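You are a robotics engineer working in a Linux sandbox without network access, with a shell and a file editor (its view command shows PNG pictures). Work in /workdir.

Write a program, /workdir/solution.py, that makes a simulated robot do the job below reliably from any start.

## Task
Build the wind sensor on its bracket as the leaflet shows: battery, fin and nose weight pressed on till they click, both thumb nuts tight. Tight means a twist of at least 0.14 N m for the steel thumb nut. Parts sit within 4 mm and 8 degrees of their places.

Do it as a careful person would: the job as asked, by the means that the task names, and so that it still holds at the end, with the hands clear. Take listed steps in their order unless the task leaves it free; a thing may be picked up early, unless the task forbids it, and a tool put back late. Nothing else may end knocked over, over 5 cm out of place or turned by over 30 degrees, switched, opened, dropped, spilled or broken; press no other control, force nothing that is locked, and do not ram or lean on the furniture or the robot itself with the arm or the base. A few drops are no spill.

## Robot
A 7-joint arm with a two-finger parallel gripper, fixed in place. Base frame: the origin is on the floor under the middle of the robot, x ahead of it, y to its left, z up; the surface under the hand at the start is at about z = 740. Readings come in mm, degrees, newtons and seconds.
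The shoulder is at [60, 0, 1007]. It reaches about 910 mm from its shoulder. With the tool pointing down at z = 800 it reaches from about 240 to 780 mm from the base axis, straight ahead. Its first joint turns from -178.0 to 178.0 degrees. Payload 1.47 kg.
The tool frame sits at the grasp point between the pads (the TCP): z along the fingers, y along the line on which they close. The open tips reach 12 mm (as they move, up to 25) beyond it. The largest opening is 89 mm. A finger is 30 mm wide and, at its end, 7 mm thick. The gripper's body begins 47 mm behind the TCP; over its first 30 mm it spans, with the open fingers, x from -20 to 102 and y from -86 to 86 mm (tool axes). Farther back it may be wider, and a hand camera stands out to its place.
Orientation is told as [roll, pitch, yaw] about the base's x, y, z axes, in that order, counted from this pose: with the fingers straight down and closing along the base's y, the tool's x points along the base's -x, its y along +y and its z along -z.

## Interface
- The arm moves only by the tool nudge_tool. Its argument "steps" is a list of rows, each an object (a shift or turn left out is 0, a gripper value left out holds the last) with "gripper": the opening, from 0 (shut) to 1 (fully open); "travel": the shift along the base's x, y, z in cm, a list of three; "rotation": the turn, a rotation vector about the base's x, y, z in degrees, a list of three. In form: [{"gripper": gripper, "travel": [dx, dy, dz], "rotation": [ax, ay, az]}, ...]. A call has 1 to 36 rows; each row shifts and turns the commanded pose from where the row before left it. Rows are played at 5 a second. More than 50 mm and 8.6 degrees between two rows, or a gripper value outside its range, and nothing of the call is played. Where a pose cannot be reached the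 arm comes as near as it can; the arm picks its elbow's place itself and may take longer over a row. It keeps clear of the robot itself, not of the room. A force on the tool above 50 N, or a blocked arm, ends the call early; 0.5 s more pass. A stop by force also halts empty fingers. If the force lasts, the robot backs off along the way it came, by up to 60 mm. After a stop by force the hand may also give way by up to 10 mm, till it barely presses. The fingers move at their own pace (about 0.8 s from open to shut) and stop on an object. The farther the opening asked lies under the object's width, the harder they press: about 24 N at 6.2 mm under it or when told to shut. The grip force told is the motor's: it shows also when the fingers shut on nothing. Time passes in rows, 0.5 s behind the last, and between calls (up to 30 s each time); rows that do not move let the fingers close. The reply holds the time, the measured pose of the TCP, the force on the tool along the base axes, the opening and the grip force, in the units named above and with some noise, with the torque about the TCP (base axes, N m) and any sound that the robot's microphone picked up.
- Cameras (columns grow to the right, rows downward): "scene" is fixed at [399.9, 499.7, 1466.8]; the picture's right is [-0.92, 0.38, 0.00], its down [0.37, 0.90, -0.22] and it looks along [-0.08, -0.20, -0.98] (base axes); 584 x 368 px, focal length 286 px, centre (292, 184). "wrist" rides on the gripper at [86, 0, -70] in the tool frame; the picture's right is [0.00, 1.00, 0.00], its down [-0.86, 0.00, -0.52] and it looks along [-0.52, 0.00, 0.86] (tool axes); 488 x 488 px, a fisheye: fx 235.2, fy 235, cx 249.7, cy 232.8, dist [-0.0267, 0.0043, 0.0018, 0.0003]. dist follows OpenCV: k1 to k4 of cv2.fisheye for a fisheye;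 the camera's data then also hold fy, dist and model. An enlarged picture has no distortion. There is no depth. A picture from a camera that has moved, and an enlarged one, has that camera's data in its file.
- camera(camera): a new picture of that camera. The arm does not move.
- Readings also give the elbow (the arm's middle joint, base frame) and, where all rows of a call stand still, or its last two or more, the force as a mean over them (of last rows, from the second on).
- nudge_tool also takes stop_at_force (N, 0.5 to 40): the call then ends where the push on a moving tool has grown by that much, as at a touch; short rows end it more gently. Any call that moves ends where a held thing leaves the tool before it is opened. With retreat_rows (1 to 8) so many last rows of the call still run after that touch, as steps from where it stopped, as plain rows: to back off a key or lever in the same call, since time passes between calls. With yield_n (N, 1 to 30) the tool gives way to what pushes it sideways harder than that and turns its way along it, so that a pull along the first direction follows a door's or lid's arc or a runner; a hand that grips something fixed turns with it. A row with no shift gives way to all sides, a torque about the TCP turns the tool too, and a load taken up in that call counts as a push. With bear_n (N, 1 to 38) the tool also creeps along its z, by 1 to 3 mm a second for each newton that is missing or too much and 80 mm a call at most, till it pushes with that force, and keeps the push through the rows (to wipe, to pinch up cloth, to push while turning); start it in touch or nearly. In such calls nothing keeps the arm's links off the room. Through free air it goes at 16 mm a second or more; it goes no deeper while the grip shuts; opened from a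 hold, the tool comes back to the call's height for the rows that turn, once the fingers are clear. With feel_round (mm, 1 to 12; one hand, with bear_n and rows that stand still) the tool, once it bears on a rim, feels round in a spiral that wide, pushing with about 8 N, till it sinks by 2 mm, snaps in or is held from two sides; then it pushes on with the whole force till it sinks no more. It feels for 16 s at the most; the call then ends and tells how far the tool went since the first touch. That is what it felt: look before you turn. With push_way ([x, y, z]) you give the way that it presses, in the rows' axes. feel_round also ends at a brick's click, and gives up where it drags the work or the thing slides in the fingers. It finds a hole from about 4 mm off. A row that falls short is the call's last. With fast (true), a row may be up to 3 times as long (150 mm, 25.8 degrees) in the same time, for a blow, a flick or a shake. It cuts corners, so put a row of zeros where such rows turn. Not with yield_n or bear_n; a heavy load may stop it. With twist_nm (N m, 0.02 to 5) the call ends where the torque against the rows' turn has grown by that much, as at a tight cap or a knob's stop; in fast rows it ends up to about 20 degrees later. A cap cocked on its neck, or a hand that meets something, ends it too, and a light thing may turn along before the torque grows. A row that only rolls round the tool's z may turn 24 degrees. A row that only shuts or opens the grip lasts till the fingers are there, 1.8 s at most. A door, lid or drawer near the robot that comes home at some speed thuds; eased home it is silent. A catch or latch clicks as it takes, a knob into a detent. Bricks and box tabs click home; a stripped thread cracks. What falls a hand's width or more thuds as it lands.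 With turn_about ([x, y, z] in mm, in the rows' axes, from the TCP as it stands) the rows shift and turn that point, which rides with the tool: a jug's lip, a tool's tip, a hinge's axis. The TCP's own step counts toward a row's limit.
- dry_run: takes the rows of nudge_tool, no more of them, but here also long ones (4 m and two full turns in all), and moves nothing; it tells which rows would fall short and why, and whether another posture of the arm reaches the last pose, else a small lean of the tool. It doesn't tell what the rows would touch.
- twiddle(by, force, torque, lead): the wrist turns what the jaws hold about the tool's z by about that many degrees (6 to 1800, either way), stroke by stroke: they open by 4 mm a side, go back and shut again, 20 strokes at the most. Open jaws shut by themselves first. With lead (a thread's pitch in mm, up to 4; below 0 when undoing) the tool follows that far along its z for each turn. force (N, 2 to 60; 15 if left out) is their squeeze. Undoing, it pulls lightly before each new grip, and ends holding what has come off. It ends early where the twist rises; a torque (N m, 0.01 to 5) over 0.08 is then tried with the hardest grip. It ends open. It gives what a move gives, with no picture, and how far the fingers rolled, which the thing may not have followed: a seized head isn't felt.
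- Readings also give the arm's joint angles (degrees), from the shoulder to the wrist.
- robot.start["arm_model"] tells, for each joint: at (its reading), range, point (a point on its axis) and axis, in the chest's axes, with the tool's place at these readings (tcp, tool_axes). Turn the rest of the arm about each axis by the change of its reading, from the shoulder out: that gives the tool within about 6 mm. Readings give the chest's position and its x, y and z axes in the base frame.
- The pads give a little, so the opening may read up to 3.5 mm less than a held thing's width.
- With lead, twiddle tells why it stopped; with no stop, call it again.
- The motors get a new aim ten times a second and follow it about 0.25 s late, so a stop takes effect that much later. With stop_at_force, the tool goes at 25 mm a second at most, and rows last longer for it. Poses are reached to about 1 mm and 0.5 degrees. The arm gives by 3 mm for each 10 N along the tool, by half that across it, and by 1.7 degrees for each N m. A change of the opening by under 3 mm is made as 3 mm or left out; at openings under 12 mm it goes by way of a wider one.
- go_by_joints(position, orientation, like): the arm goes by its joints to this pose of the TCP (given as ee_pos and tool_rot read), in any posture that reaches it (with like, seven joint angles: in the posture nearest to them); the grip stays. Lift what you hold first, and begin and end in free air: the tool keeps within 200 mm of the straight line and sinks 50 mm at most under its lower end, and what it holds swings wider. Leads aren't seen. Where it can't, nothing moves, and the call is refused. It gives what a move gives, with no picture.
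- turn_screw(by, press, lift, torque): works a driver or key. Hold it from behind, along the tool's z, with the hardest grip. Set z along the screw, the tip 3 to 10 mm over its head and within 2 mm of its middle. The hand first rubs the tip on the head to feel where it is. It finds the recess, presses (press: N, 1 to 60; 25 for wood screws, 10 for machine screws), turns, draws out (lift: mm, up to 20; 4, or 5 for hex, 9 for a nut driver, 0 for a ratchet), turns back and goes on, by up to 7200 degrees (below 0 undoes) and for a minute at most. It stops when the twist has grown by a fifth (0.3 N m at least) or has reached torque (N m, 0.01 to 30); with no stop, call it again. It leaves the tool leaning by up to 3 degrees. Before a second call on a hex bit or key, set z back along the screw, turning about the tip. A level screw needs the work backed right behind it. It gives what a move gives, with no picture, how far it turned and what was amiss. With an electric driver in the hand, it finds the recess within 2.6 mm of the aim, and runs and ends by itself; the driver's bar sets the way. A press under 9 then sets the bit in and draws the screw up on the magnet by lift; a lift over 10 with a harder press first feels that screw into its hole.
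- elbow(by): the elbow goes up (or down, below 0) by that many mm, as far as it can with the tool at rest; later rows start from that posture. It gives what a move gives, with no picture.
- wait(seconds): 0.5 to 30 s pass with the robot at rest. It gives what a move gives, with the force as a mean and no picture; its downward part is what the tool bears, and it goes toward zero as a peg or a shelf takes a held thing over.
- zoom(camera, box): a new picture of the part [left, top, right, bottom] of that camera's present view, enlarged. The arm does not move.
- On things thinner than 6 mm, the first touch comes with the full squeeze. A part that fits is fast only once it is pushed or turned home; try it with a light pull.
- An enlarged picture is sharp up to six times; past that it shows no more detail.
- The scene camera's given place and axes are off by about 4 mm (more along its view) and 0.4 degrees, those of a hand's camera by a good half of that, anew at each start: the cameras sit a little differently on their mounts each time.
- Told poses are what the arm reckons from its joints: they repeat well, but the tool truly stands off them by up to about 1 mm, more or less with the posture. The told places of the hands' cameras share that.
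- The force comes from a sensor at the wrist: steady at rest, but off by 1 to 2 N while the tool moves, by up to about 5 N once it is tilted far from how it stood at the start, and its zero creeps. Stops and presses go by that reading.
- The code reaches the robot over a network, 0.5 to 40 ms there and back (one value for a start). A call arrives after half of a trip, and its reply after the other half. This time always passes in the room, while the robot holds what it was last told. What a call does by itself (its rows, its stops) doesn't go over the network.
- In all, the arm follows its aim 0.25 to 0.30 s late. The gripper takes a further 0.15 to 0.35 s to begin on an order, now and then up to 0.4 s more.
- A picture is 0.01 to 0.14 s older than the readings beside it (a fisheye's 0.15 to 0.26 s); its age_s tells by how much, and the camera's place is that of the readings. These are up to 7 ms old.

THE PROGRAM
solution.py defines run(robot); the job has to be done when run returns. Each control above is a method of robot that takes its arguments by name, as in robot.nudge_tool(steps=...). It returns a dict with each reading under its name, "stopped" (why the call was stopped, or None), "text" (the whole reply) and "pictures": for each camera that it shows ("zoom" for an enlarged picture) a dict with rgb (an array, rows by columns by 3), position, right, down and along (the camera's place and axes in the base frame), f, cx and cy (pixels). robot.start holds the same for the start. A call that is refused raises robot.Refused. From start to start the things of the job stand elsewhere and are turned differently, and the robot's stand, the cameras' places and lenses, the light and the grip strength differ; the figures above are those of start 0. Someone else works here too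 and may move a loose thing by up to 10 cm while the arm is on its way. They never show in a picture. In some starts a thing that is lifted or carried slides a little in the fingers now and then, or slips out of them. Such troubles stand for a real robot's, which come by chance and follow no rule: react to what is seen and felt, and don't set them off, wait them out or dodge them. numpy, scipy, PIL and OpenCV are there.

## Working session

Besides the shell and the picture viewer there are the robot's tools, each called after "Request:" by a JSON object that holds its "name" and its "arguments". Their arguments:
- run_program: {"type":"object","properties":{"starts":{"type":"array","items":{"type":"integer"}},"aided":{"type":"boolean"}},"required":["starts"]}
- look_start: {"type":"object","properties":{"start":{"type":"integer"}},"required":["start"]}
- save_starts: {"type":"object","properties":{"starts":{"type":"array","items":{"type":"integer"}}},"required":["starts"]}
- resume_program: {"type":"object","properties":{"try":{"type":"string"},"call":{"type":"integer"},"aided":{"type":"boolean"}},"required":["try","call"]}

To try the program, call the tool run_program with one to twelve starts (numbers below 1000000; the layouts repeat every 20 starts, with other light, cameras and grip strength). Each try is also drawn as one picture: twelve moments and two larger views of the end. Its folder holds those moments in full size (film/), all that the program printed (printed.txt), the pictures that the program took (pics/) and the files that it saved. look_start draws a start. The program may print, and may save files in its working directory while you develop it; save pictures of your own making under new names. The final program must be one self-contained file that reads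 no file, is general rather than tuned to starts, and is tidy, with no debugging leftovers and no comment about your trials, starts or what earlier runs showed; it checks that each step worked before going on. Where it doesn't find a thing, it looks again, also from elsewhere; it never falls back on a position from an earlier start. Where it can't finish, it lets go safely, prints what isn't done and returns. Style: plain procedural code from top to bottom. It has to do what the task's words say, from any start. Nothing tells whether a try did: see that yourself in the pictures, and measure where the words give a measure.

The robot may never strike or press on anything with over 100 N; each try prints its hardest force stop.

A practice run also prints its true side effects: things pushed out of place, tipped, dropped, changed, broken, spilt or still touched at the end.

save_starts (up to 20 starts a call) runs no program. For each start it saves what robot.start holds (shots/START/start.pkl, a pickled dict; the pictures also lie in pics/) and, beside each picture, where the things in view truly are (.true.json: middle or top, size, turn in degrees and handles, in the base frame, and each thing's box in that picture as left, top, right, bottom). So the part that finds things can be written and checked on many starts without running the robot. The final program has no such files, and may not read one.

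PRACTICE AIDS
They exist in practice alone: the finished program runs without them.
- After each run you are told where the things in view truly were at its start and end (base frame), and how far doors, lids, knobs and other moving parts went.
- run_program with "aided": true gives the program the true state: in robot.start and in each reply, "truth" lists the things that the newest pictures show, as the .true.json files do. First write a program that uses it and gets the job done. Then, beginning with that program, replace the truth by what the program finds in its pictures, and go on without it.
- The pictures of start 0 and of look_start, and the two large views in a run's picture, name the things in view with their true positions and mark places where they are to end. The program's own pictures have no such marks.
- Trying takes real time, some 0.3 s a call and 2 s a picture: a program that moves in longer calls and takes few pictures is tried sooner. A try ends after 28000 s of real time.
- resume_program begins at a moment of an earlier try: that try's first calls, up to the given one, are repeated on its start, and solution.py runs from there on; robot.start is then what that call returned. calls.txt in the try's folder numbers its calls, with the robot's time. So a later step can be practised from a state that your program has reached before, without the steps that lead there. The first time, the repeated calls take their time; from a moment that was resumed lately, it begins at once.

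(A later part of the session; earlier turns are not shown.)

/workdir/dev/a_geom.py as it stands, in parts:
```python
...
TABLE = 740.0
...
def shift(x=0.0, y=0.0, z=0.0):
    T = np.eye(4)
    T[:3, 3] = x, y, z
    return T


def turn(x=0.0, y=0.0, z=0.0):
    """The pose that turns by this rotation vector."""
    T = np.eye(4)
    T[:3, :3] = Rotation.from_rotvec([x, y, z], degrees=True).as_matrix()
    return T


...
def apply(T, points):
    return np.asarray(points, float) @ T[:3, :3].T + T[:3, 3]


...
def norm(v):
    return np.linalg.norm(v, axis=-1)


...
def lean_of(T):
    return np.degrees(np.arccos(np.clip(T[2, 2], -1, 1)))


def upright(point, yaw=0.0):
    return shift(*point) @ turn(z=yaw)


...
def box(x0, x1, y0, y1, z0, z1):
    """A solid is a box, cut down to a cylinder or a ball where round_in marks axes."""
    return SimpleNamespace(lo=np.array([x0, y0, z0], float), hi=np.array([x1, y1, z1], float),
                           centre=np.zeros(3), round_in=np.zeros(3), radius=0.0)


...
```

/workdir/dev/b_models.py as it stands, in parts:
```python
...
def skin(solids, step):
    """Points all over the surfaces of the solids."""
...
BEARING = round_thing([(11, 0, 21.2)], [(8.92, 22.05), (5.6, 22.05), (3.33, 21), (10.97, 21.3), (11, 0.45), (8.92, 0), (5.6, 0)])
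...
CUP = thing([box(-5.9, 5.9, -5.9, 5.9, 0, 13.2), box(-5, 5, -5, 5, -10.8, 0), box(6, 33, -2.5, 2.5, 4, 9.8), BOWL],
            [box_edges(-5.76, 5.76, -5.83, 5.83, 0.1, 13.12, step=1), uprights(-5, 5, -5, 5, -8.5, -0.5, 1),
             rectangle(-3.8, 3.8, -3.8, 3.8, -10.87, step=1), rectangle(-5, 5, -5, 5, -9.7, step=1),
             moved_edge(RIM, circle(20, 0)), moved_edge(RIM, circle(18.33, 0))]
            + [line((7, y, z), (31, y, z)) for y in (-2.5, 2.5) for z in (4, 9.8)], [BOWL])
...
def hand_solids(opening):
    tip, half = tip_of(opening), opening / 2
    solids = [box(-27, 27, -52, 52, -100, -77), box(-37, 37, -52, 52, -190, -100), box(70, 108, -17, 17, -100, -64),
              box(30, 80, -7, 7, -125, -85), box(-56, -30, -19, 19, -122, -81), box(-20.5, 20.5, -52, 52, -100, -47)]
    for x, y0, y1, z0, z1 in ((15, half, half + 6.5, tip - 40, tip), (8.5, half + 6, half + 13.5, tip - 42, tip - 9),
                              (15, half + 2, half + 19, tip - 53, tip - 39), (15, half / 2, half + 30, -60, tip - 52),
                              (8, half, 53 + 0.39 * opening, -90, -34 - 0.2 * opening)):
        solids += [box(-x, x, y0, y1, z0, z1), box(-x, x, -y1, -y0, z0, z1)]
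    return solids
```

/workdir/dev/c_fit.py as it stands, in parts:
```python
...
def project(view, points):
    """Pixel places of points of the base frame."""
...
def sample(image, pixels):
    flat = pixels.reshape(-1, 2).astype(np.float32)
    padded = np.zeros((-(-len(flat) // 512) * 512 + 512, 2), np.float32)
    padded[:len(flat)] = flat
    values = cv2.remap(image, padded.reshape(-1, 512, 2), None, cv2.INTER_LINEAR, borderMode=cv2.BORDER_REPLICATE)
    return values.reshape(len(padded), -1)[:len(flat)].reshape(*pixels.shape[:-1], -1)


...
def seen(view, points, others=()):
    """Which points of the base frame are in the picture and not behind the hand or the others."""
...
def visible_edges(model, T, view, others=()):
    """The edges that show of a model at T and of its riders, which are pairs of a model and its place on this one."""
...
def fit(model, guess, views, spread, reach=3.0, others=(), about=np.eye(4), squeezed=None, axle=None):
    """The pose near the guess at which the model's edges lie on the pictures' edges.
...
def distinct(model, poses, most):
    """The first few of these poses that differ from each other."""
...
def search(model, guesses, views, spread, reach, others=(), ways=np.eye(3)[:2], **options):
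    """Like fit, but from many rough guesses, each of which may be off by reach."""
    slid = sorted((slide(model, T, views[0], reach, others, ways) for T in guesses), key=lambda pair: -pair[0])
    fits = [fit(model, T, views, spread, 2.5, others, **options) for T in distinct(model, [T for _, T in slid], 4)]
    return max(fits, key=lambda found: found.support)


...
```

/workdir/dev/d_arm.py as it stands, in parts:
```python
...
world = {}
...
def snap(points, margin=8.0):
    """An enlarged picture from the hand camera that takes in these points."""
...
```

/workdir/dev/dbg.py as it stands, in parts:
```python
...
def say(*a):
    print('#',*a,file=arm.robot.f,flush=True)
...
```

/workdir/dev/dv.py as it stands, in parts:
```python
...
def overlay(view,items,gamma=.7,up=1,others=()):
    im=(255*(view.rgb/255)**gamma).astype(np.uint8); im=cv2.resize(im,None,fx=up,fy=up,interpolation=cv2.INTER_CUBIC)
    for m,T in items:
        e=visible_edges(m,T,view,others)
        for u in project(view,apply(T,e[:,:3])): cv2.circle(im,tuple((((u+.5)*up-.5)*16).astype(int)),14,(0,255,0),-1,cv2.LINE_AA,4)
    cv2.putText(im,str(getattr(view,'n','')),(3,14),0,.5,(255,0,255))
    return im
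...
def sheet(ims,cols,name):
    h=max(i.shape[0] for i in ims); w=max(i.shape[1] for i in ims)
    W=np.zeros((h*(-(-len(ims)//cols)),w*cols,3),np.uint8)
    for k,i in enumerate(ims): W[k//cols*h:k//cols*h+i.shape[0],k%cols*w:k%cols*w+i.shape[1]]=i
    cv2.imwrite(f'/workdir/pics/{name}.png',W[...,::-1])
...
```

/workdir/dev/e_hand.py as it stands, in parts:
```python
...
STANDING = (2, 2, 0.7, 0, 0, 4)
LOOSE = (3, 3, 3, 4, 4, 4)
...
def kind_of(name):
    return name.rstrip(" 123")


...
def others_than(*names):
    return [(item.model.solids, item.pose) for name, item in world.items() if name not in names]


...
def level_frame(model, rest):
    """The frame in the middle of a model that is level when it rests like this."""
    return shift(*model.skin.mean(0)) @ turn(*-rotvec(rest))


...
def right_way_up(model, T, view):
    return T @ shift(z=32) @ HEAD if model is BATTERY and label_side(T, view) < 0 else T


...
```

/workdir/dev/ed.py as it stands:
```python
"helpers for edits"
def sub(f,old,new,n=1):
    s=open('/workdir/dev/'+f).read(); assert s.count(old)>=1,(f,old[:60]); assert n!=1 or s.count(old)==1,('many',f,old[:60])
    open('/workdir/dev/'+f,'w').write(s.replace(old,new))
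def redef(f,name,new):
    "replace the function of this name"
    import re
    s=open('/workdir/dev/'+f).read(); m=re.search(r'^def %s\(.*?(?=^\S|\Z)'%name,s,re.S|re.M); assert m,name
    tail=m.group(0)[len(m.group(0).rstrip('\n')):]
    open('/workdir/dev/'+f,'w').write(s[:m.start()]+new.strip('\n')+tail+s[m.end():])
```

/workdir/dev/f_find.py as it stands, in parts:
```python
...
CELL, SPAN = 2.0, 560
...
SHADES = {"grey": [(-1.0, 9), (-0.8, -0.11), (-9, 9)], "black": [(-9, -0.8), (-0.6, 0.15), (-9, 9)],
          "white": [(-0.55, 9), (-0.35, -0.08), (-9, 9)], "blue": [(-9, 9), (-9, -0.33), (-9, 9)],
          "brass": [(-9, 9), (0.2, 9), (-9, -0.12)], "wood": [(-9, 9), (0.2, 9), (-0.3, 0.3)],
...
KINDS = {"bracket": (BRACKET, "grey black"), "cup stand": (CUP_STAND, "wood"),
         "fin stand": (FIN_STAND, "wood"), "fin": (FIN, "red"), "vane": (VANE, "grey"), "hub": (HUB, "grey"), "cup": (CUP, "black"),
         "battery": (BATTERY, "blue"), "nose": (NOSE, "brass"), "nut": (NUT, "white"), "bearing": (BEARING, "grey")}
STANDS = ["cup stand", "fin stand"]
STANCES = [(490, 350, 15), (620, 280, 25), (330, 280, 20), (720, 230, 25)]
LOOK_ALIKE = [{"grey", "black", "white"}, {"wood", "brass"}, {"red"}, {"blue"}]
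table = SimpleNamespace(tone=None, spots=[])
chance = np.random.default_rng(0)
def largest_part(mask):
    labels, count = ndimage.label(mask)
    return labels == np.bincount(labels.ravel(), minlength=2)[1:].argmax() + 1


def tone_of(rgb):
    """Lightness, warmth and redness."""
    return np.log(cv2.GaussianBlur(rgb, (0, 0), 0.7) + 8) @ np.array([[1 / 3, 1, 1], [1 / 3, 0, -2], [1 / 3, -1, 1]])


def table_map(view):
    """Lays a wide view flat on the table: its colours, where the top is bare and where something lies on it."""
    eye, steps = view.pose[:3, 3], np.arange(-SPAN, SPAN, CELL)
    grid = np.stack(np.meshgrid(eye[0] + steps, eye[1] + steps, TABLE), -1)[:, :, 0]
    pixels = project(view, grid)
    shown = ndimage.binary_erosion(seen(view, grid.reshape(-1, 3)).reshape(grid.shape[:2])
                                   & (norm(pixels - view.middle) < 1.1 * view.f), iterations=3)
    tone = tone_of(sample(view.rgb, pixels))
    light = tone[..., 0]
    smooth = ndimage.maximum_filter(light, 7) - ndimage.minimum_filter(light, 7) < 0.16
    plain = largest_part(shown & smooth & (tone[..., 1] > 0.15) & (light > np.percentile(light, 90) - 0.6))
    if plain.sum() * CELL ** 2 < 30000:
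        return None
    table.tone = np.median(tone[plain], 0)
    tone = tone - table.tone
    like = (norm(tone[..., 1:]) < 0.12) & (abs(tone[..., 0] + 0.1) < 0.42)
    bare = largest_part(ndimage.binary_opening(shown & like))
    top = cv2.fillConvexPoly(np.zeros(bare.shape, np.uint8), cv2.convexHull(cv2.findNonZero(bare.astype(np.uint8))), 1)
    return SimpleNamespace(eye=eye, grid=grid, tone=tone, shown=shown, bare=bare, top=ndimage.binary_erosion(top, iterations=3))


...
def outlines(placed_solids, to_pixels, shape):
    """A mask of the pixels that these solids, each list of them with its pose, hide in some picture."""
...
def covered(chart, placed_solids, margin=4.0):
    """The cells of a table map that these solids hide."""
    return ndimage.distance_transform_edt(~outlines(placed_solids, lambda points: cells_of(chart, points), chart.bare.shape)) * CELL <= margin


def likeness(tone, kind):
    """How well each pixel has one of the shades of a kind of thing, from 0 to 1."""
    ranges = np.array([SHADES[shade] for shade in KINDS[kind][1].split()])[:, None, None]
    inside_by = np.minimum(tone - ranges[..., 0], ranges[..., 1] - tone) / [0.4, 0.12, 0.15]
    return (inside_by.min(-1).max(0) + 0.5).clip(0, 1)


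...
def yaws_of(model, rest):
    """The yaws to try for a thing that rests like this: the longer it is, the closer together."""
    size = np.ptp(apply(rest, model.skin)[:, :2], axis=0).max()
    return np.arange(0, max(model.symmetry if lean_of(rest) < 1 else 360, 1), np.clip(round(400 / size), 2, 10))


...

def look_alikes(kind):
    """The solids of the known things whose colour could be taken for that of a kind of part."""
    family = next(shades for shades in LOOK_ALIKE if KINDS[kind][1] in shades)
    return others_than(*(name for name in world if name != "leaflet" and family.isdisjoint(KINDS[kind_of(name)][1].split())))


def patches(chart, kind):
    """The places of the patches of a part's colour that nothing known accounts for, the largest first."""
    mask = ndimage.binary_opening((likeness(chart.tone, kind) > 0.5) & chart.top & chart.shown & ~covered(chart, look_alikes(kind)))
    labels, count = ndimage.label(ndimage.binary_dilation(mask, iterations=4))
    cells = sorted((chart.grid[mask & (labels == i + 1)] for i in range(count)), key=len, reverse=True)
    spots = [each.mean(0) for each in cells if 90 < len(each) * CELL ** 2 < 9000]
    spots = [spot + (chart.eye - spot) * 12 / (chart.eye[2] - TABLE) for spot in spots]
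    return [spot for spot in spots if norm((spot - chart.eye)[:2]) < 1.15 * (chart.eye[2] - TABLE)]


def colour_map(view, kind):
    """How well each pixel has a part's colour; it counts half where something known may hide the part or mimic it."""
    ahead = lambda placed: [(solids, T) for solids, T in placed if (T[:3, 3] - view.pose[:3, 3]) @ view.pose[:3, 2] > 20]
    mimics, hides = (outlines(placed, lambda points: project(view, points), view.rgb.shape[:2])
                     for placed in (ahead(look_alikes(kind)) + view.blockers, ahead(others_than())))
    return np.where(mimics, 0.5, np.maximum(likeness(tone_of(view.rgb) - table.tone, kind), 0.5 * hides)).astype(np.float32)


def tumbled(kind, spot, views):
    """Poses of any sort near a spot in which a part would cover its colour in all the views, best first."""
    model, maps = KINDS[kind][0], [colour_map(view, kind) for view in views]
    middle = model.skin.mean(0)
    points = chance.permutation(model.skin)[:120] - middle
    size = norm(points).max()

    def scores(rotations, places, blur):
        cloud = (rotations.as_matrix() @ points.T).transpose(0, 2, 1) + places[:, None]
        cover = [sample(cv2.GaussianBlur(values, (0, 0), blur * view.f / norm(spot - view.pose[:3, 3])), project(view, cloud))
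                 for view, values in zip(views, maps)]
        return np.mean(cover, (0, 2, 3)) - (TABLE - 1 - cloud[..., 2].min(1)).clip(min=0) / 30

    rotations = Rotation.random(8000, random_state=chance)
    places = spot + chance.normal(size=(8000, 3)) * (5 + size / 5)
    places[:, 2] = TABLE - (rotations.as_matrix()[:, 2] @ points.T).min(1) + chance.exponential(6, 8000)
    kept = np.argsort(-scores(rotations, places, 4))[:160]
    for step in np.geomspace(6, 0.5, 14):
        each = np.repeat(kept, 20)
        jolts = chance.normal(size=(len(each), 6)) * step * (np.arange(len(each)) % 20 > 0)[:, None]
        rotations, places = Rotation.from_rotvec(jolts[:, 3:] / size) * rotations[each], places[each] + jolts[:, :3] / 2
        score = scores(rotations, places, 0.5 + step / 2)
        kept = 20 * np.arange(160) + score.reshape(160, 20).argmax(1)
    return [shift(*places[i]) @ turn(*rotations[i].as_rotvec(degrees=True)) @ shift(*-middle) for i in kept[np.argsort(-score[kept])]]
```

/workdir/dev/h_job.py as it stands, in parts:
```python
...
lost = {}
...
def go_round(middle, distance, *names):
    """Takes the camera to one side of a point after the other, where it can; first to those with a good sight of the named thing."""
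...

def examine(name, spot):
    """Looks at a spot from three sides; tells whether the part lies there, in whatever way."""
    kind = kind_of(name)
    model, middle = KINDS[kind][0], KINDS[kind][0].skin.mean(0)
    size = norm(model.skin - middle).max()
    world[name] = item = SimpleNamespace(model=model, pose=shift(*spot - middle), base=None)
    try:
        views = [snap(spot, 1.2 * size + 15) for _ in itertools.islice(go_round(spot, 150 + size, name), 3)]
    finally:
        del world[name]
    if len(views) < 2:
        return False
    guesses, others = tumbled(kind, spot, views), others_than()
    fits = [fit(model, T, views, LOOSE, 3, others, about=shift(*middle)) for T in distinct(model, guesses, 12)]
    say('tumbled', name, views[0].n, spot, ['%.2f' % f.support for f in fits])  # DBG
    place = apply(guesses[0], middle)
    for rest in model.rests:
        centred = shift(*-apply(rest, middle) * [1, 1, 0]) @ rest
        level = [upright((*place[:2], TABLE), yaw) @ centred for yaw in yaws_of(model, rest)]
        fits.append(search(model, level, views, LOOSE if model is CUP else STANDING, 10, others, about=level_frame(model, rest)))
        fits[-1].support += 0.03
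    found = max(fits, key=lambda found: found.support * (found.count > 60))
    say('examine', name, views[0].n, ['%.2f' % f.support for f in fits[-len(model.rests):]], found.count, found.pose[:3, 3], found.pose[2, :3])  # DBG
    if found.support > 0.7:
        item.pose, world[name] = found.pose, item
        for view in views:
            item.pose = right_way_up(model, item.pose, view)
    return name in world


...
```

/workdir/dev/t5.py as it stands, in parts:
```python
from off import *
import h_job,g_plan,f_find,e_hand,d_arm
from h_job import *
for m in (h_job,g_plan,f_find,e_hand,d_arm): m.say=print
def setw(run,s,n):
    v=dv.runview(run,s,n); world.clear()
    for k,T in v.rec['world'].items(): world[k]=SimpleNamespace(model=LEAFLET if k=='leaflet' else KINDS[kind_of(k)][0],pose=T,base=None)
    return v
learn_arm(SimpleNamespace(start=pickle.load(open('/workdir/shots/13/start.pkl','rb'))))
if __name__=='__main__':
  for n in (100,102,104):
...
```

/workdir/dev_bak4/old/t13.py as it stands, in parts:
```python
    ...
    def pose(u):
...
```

```bash
cd /workdir/dev; cat > p1.py <<'E'
from ed import *
sub('b_models.py','''    solids = [box(-27, 27, -52, 52, -100, -77), box(-37, 37, -52, 52, -190, -100), box(70, 108, -17, 17, -100, -64),
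              box(30, 80, -7, 7, -125, -85), box(-56, -30, -19, 19, -122, -81), box(-20.5, 20.5, -52, 52, -100, -47)]''',
'''    solids = [box(-27, 34, -52, 52, -100, -77), box(-37, 37, -52, 52, -190, -100), box(70, 108, -17, 17, -100, -64),
              box(30, 80, -7, 7, -125, -85), box(-56, -30, -19, 19, -122, -81), box(-20.5, 31, -52, 52, -100, -47)]''')
sub('f_find.py','"blue": [(-9, 9), (-9, -0.33), (-9, 9)]','"blue": [(-9, 9), (-9, -0.45), (-9, 9)]')
sub('f_find.py','"bearing": (BEARING, "grey")}','"bearing": (BEARING, "grey blue")}')
sub('f_find.py','''LOOK_ALIKE = [{"grey", "black", "white"}, {"wood", "brass"}, {"red"}, {"blue"}]
''','''# What could be taken for a part of vivid colour; for the others it is anything but the fin and the nose.
LOOK_ALIKES = {"fin": ["leaflet"], "battery": ["leaflet", "bearing"], "nose": ["leaflet", "bracket"] + STANDS}
''')
sub('f_find.py','''    plain = largest_part(shown & smooth & (tone[..., 1] > 0.15) & (light > np.percentile(light, 90) - 0.6))
''','''    neutral = np.median(sample(tone_of(view.rgb), project(view, apply(view.tool, PALE_BODY))), 0)
    plain = largest_part(shown & smooth & (tone[..., 1] > neutral[1] + 0.04) & (light > np.percentile(light, 90) - 0.6))
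''')
sub('f_find.py','''table = SimpleNamespace(tone''','''PALE_BODY = [(31, y, z) for y in range(-15, 16, 3) for z in (-54, -57, -60)]
table = SimpleNamespace(tone''')
redef('f_find.py','look_alikes','''
def look_alikes(kind):
    """The solids of the known things whose colour could be taken for that of a kind of part."""
    is_alike = lambda other: other in LOOK_ALIKES[kind] if kind in LOOK_ALIKES else other not in ("fin", "nose")
    return others_than(*(name for name in world if not is_alike(kind_of(name))))
''')
redef('f_find.py','patches','''
def patches(chart, kind):
    """The places of the patches that nothing known accounts for; first those with most of a part's colour."""
    coloured = (likeness(chart.tone, kind) > 0.5) & ~covered(chart, look_alikes(kind))
    strange = ~chart.bare & ~covered(chart, others_than(), 10)
    mask = ndimage.binary_opening((coloured | strange) & chart.top & chart.shown)
    labels, count = ndimage.label(ndimage.binary_dilation(mask, iterations=4))
    areas = sorted((mask & (labels == i + 1) for i in range(count)), key=lambda area: -(area * (0.1 + coloured)).sum())
    spots = [chart.grid[area].mean(0) for area in areas if 70 < area.sum() * CELL ** 2 < 9000]
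    spots = [spot + (chart.eye - spot) * 12 / (chart.eye[2] - TABLE) for spot in spots]
    return [spot for spot in spots if norm((spot - chart.eye)[:2]) < 1.15 * (chart.eye[2] - TABLE)]
''')
redef('f_find.py','colour_map','''
def colour_map(view, kind):
    """How well each pixel has a part's colour; it is left open where something known may hide the part or mimic it."""
    ahead = lambda placed: [(solids, T) for solids, T in placed if (T[:3, 3] - view.pose[:3, 3]) @ view.pose[:3, 2] > 20]
    mimics, hides = (outlines(placed, lambda points: project(view, points), view.rgb.shape[:2])
                     for placed in (ahead(look_alikes(kind)) + view.blockers, ahead(others_than())))
    mimics = ndimage.binary_dilation(mimics, iterations=3)
    return np.where(mimics, 0.4, np.maximum(likeness(tone_of(view.rgb) - table.tone, kind), 0.4 * hides)).astype(np.float32)


def blot(values, middle, radius):
    """Some pixels of the patch of high values that has most of itself near a middle, counted from there."""
    mask = ndimage.binary_opening(values > 0.7, iterations=2)
    labels = ndimage.label(ndimage.binary_dilation(mask, iterations=8))[0][mask]
    pixels = np.argwhere(mask)[:, ::-1] - middle
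    if not len(pixels):
        return np.zeros((1, 2))
    best = np.bincount(labels, np.exp(-(2 * norm(pixels) / radius) ** 2)).argmax()
    return chance.choice(pixels[labels == best], 32)
''')
redef('f_find.py','tumbled','''
def tumbled(kind, spot, views):
    """Poses of any sort near a spot in which a part would lie on its colour, and on all of it, in the views; best first."""
    model, maps = KINDS[kind][0], [colour_map(view, kind) for view in views]
    middle = model.skin.mean(0)
    points = chance.permutation(model.skin)[:90] - middle
    size = norm(points).max()
    scales = [view.f / norm(spot - view.pose[:3, 3]) for view in views]
    blots = [blot(values, project(view, spot), (size + 15) * scale) / scale for view, values, scale in zip(views, maps, scales)]

    def scores(rotations, places, blur):
        cloud = (rotations.as_matrix() @ points.T).transpose(0, 2, 1) + places[:, None]
        total = -(TABLE - 1 - cloud[..., 2].min(1)).clip(min=0) / 6
        for view, values, scale, b in zip(views, maps, scales, blots):
            pixels = project(view, cloud)
            a, b = np.float32((pixels - project(view, spot)) / scale), np.float32(b)
            gaps = ((a * a).sum(-1)[..., None] - 2 * a @ b.T).min(1) + (b * b).sum(1)
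            total += sample(cv2.GaussianBlur(values, (0, 0), blur * scale), pixels).mean((1, 2))
            total += (1 / (1 + gaps / (4 + blur) ** 2)).mean(1)
        return total

    rotations = Rotation.random(6000, random_state=chance)
    places = spot + chance.normal(size=(6000, 3)) * (4 + size / 5)
    places[:, 2] = TABLE - (rotations.as_matrix()[:, 2] @ points.T).min(1) + chance.exponential(6, 6000)
    kept = np.argsort(-scores(rotations, places, 4))[:120]
    for step in np.geomspace(7, 0.5, 18):
        each = np.repeat(kept, 20)
        jolts = chance.normal(size=(len(each), 6)) * step * (np.arange(len(each)) % 20 > 0)[:, None]
        rotations, places = Rotation.from_rotvec(jolts[:, 3:] / size) * rotations[each], places[each] + jolts[:, :3] / 2
        score = scores(rotations, places, 0.5 + step / 3)
        kept = 20 * np.arange(120) + score.reshape(120, 20).argmax(1)
    return [shift(*places[i]) @ turn(*rotations[i].as_rotvec(degrees=True)) @ shift(*-middle) for i in kept[np.argsort(-score[kept])]]


def is_convincing(kind, found, views, *ignored):
    """Whether a fit rests on enough of a part, well supported; and a battery, a plain box, has to be blue."""
    model = KINDS[kind][0]
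    if found.support < 0.72 or found.count < 0.35 * sum(len(visible_edges(model, found.pose, view)) for view in views):
        return False
    points = apply(found.pose, model.skin)
    tones = [sample(tone_of(view.rgb), project(view, points[seen(view, points, others_than(*ignored))])) for view in views]
    return kind != "battery" or likeness(np.vstack(tones)[None] - table.tone, kind).mean() > 0.3


def identify(kind, spot, views):
    """The pose of a part that lies near a spot in whatever way; None where the views don't show one."""
    model, guesses, others = KINDS[kind][0], tumbled(kind, spot, views), others_than()
    middle = model.skin.mean(0)
    fits = [fit(model, T, views, LOOSE, 3, others, about=shift(*middle)) for T in distinct(model, guesses, 14)]
    for rest in model.rests:
        centred = shift(*-apply(rest, middle) * [1, 1, 0]) @ rest
        level = [upright((*place[:2], TABLE), yaw) @ centred for place in (apply(guesses[0], middle), spot) for yaw in yaws_of(model, rest)]
        fits.append(search(model, level, views, LOOSE if model is CUP else STANDING, 10, others, about=level_frame(model, rest)))
        fits[-1].support += 0.03
    say('identify', kind, views[0].n, spot, ' '.join('%.2f' % f.support for f in fits))  # DBG
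    found = next((f for f in sorted(fits, key=lambda f: -f.support) if is_convincing(kind, f, views)), None)
    found and say('identified', '%.2f' % found.support, found.count, found.pose[:3, 3], found.pose[2, :3])  # DBG
    return found and functools.reduce(lambda T, view: right_way_up(model, T, view), views, found.pose)
''')
redef('h_job.py','examine','''
def examine(name, spot):
    """Looks at a spot from three sides; tells whether the part lies there."""
    model = KINDS[kind_of(name)][0]
    middle = model.skin.mean(0)
    size = norm(model.skin - middle).max()
    world[name] = item = SimpleNamespace(model=model, pose=shift(*spot - middle), base=None)
    try:
        views = [snap(spot, 1.2 * size + 15) for _ in itertools.islice(go_round(spot, 150 + size, name), 3)]
    finally:
        del world[name]
    item.pose = identify(kind_of(name), spot, views) if len(views) > 1 else None
    if item.pose is not None:
        world[name] = item
        del lost[name]
    return name in world
''')
E
python3 p1.py
cat > t23.py <<'E'
"all examine cases of some runs, offline"
from t5 import *
import re
TN={'cup':'wind cup','vane':'vane arm','fin':'tail fin','bearing':'bearing','hub':'rotor hub','nose':'nose weight','battery':'sensor battery','nut':'steel thumb nut'}
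ims=[]
for run,s in eval(sys.argv[1]):
    table_map(setw(run,s,0)); done=[]
    for l in open(f'/workdir/runs/{run}_start{s}/log.txt'):
        m=re.match(r'# (?:tumbled|identify) (\D+(?: [123])?) (\d+) \[(.*?)\]',l)
        if not m: continue
        name,n,spot=m[1],int(m[2]),np.array(m[3].split(),float); k=kind_of(name)
        if len(sys.argv)>2 and k not in sys.argv[2].split(','): continue
        if sum(kk==k and norm(spot-p)<25 for kk,p in done)>=1: continue
        done.append((k,spot))
        vs=[v for v in [setw(run,s,n+i) for i in (2,1,0)][::-1] if v.fisheye is None]
        for nm in list(world):
            if kind_of(nm)==k and norm(apply(world[nm].pose,world[nm].model.skin.mean(0))-spot)<.1: del world[nm]
        tr=[t for v in vs for t in v.rec['truth'] or [] if t['name']==TN[k] and norm((np.array(t['centre'])-spot)[:2])<45]
        f_find.say=lambda *a:out.append(a); out=[]; t=time.time()
        T=identify(k,spot,vs)
        print(s,name,n,'%ds'%(time.time()-t),'TRUTH',tr and (tr[0]['centre'],tr[0]['tilt']),'|',out[0][-1][:24],'..',out[0][-1][-5*len(KINDS[k][0].rests):],'|',*([] if T is None else [*out[1][1:3],apply(T,KINDS[k][0].skin.mean(0)).round(),round(lean_of(T))]),flush=True)
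        if T is not None and (not tr or float(out[1][1])<.87): ims.append(cv2.resize(overlay(vs[0],[(KINDS[k][0],T)]),(300,300)))
if ims: sheet(ims,5,'vw')
E
(OMP_NUM_THREADS=1 python3 t23.py '[("040",s) for s in (20,21,22,27,28,29,31)]' > /tmp/a.txt 2>&1 &  OMP_NUM_THREADS=1 python3 t23.py '[("040",s) for s in (35,36,37,38)]' > /tmp/b.txt 2>&1; wait); cat /tmp/a.txt /tmp/b.txt
```

```text
20 cup 2 34 8s TRUTH ([144.0, 524.0, 748.0], 90) | 0.35 0.46 0.30 0.39 0.30 ..  0.85 0.44 | 0.85 1066 [144. 529. 751.] 91
20 battery 53 6s TRUTH ([600.0, 356.0, 751.0], 90) | 0.31 0.33 0.34 0.31 0.32 ..  0.40 0.92 0.28 0.26 | 0.92 381 [600. 355. 751.] 90
21 nose 54 5s TRUTH ([490.0, -163.0, 751.0], 0) | 0.98 0.99 0.99 0.73 0.56 ..  1.02 0.45 0.52 | 1.02 228 [ 489. -164.  751.] 0
22 bearing 2 73 4s TRUTH ([527.0, 401.0, 751.0], 0) | 0.55 0.59 0.65 0.49 0.60 ..  1.02 0.52 | 1.02 561 [527. 401. 751.] 0
22 bearing 2 83 2s TRUTH [] | 0.16 0.15 0.15 0.16 0.14 ..  0.23 0.54 |
22 bearing 2 120 4s TRUTH [] | 0.15 0.14 0.17 0.13 0.12 ..  0.28 0.35 |
22 bearing 2 183 3s TRUTH [] | 0.08 0.07 0.08 0.14 0.18 ..  0.31 0.30 |
22 bearing 2 196 3s TRUTH [] | 0.19 0.18 0.15 0.22 0.19 ..  0.26 0.42 |
27 hub 71 10s TRUTH ([241.0, 357.0, 754.0], 0) | 0.90 0.90 0.90 0.35 0.60 ..  0.93 0.28 0.30 0.33 | 0.93 1427 [241. 356. 750.] 0
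27 cup 1 86 8s TRUTH ([654.0, 295.0, 748.0], 90) | 0.43 0.41 0.50 0.42 0.43 ..  0.93 0.41 | 0.93 1041 [655. 291. 751.] 90
27 nut 1 142 6s TRUTH ([679.0, 177.0, 748.0], 0) | 0.30 0.27 0.39 0.38 0.30 ..  0.90 0.39 0.43 | 0.90 382 [678. 177. 748.] 0
27 nut 1 157 6s TRUTH ([645.0, 98.0, 748.0], 0) | 0.39 0.28 0.44 0.36 0.38 ..  1.02 0.40 0.38 | 1.02 389 [643.  97. 748.] 0
27 nose 187 5s TRUTH ([589.0, -17.0, 750.0], 90) | 0.53 0.56 0.43 0.53 0.50 ..  0.51 0.97 0.50 | 0.97 238 [588. -17. 750.] 90
27 nose 198 5s TRUTH ([561.0, -64.0, 751.0], 0) | 0.93 0.94 0.92 0.51 0.50 ..  0.99 0.47 0.50 | 0.99 230 [560. -64. 752.] 0
27 fin 221 9s TRUTH ([821.0, 109.0, 747.0], 102) | 0.83 0.42 0.70 0.83 0.48 ..  0.28 0.29 0.53 0.59 | 0.83 763 [823. 107. 750.] 103
27 fin 229 9s TRUTH ([821.0, 109.0, 747.0], 102) | 0.67 0.29 0.33 0.32 0.26 ..  0.27 0.27 0.50 0.55 |
28 cup 3 38 7s TRUTH ([436.0, 591.0, 752.0], 90) | 0.87 0.43 0.51 0.79 0.88 ..  0.91 0.42 | 0.91 1058 [431. 591. 755.] 90
29 nose 49 5s TRUTH ([529.0, 58.0, 750.0], 90) | 0.57 0.61 0.56 0.58 0.52 ..  0.54 1.00 0.51 | 1.00 232 [528.  58. 750.] 90
29 cup 2 98 8s TRUTH ([344.0, 312.0, 748.0], 90) | 0.43 0.56 0.91 0.88 0.82 ..  0.93 0.67 | 0.93 1052 [341. 307. 751.] 91
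29 cup 3 134 8s TRUTH ([617.0, 256.0, 748.0], 90) | 0.88 0.63 0.59 0.89 0.40 ..  0.92 0.38 | 0.92 1073 [621. 254. 751.] 90
31 cup 3 38 7s TRUTH ([-24.0, 492.0, 748.0], 90) | 0.88 0.66 0.88 0.44 0.58 ..  0.91 0.38 | 0.91 957 [-25. 487. 751.] 90
35 battery 42 7s TRUTH ([676.0, 26.0, 758.0], 90) | 0.69 0.72 0.36 0.39 0.43 ..  0.52 0.30 0.80 0.51 | 0.80 445 [676.  27. 758.] 90
35 bearing 1 63 5s TRUTH ([428.0, 349.0, 751.0], 90) | 0.51 0.62 0.44 0.41 0.88 ..  0.54 0.93 | 0.93 524 [428. 350. 752.] 90
35 cup 1 134 7s TRUTH ([483.0, 580.0, 756.0], 66) | 0.35 0.29 0.29 0.21 0.43 ..  0.48 0.33 |
35 cup 1 137 7s TRUTH ([483.0, 580.0, 756.0], 66) | 0.23 0.20 0.22 0.33 0.21 ..  0.36 0.29 |
35 cup 1 153 5s TRUTH [] | 0.32 0.21 0.21 0.23 0.31 ..  0.25 0.31 |
35 cup 1 162 5s TRUTH [] | 0.32 0.27 0.30 0.31 0.30 ..  0.31 0.19 |
35 cup 3 184 8s TRUTH ([483.0, 580.0, 756.0], 66) | 0.79 0.82 0.81 0.76 0.75 ..  0.46 0.81 | 0.82 780 [478. 576. 754.] 66
35 cup 1 204 8s TRUTH ([424.0, 692.0, 750.0], 90) | 0.70 0.71 0.26 0.41 0.30 ..  0.51 0.73 | 0.73 800 [421. 688. 747.] 91
36 cup 3 37 7s TRUTH ([123.0, 558.0, 748.0], 90) | 0.86 0.85 0.83 0.85 0.39 ..  0.88 0.49 | 0.88 1067 [120. 563. 751.] 91
36 bearing 1 50 5s TRUTH ([50.0, 453.0, 751.0], 0) | 0.45 0.48 0.48 0.47 0.43 ..  1.03 0.51 | 1.03 560 [ 50. 453. 751.] 0
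36 bearing 1 61 4s TRUTH [] | 0.17 0.14 0.10 0.14 0.14 ..  0.18 0.32 |
36 bearing 1 73 3s TRUTH [] | 0.17 0.16 0.11 0.16 0.13 ..  0.22 0.30 |
36 bearing 1 149 3s TRUTH [] | 0.22 0.15 0.17 0.18 0.13 ..  0.28 0.43 |
36 hub 188 9s TRUTH ([425.0, 209.0, 754.0], 0) | 0.84 0.50 0.27 0.50 0.48 ..  0.88 0.27 0.28 0.41 | 0.88 1452 [425. 209. 749.] 0
36 fin 254 9s TRUTH ([664.0, 185.0, 757.0], 106) | 0.78 0.75 0.72 0.13 0.76 ..  0.23 0.26 0.37 0.44 | 0.78 774 [664. 180. 757.] 103
37 battery 40 7s TRUTH ([759.0, 201.0, 756.0], 0) | 0.49 0.47 0.37 0.51 0.36 ..  0.99 0.43 0.69 0.99 | 0.99 468 [759. 200. 757.] 0
37 bearing 1 57 5s TRUTH ([532.0, 110.0, 751.0], 0) | 0.46 0.49 0.99 0.64 0.63 ..  1.03 0.54 | 1.03 560 [532. 110. 751.] 0
37 cup 2 91 7s TRUTH ([500.0, 258.0, 748.0], 90) | 0.93 0.93 0.93 0.93 0.93 ..  0.96 0.69 | 0.96 985 [504. 254. 751.] 90
37 nose 176 5s TRUTH ([685.0, -30.0, 751.0], 0) | 1.00 0.48 1.00 1.00 0.49 ..  1.03 0.46 0.54 | 1.03 229 [685. -31. 751.] 0
37 nose 189 5s TRUTH ([694.0, -63.0, 751.0], 180) | 0.46 0.64 0.60 0.61 0.65 ..  0.57 0.67 0.81 | 0.99 270 [694. -63. 750.] 179
37 fin 222 9s TRUTH ([872.0, -112.0, 742.0], 90) | 0.83 0.48 0.26 0.28 0.60 ..  0.21 0.39 0.86 0.55 | 0.88 745 [ 877. -111.  742.] 90
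38 bearing 2 41 2s TRUTH [] | 0.37 0.00 0.64 0.00 0.00 ..  0.23 0.48 |
38 battery 48 5s TRUTH ([389.0, -432.0, 756.0], 0) | 0.49 0.38 0.58 0.58 0.57 ..  1.01 0.33 0.60 1.01 | 1.01 468 [ 390. -432.  756.] 0
38 bearing 2 53 2s TRUTH [] | 0.43 0.73 0.48 0.69 0.26 ..  0.03 0.41 |
38 bearing 2 56 4s TRUTH ([595.0, -295.0, 751.0], 0) | 0.63 0.43 0.30 0.43 0.42 ..  1.02 0.55 | 1.02 560 [ 596. -295.  751.] 0
38 bearing 2 69 3s TRUTH [] | 0.87 0.84 0.61 0.41 0.72 ..  1.03 0.37 |
38 nose 79 4s TRUTH ([523.0, -337.0, 751.0], 0) | 0.98 0.98 0.98 0.98 0.98 ..  1.02 0.60 0.55 | 1.02 210 [ 523. -337.  751.] 0
38 vane 92 13s TRUTH ([644.0, -260.0, 773.0], 95) | 0.60 0.61 0.32 0.43 0.35 ..  0.33 0.38 0.28 |
38 vane 95 14s TRUTH [] | 0.27 0.34 0.26 0.24 0.29 ..  0.30 0.27 0.26 |
```

```bash
cd /workdir/dev; ls; wc -l *.py | tail -40; cat build.sh
```

```text
a_geom.py
b_models.py
base.py
br.pkl
build.sh
c_fit.py
cal0.pkl
chaos.py
d_arm.py
dbg.py
dv.py
e_hand.py
ed.py
f_find.py
fake.py
finlog.py
g_plan.py
gr.py
h_job.py
lay.py
leaf.pkl
lg.sh
mont.py
obs7.pkl
off.py
old
p1.py
p7.pkl
pf.py
raw.sh
res.sh
rf.py
st.py
sv.py
sw.py
t1.py
t10.py
t11.py
t12.py
t13.py
t14.py
t15.py
t16.py
t17.py
t18.py
t19.py
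t2.py
t20.py
t21.py
t22.py
t23.py
t3.py
t4.py
t5.py
t6.py
t7.py
t8.py
t9.py
top.py
tri.py
vw.py
x1.py
x2.py
x3.py
   593 h_job.py
    25 lay.py
     9 mont.py
    36 off.py
   131 p1.py
    34 pf.py
    33 rf.py
    13 st.py
    16 sv.py
    21 sw.py
    20 t1.py
    16 t10.py
    14 t11.py
    16 t12.py
    12 t13.py
     6 t14.py
    15 t15.py
     5 t16.py
     9 t17.py
    37 t18.py
    22 t19.py
     8 t2.py
    10 t20.py
    12 t21.py
     3 t22.py
    23 t23.py
     7 t3.py
     6 t4.py
    18 t5.py
     6 t6.py
    19 t7.py
    11 t8.py
     5 t9.py
    15 top.py
    21 tri.py
    14 vw.py
    38 x1.py
     4 x2.py
    21 x3.py
  3188 total
#!/bin/bash
cd /workdir/dev
for f in $(ls [a-m]_*.py) dbg.py "$@"; do grep -v '^from [a-m]_[a-z]* import \*' $f; echo; echo; done > ../solution.py
python3 -m py_compile ../solution.py
```

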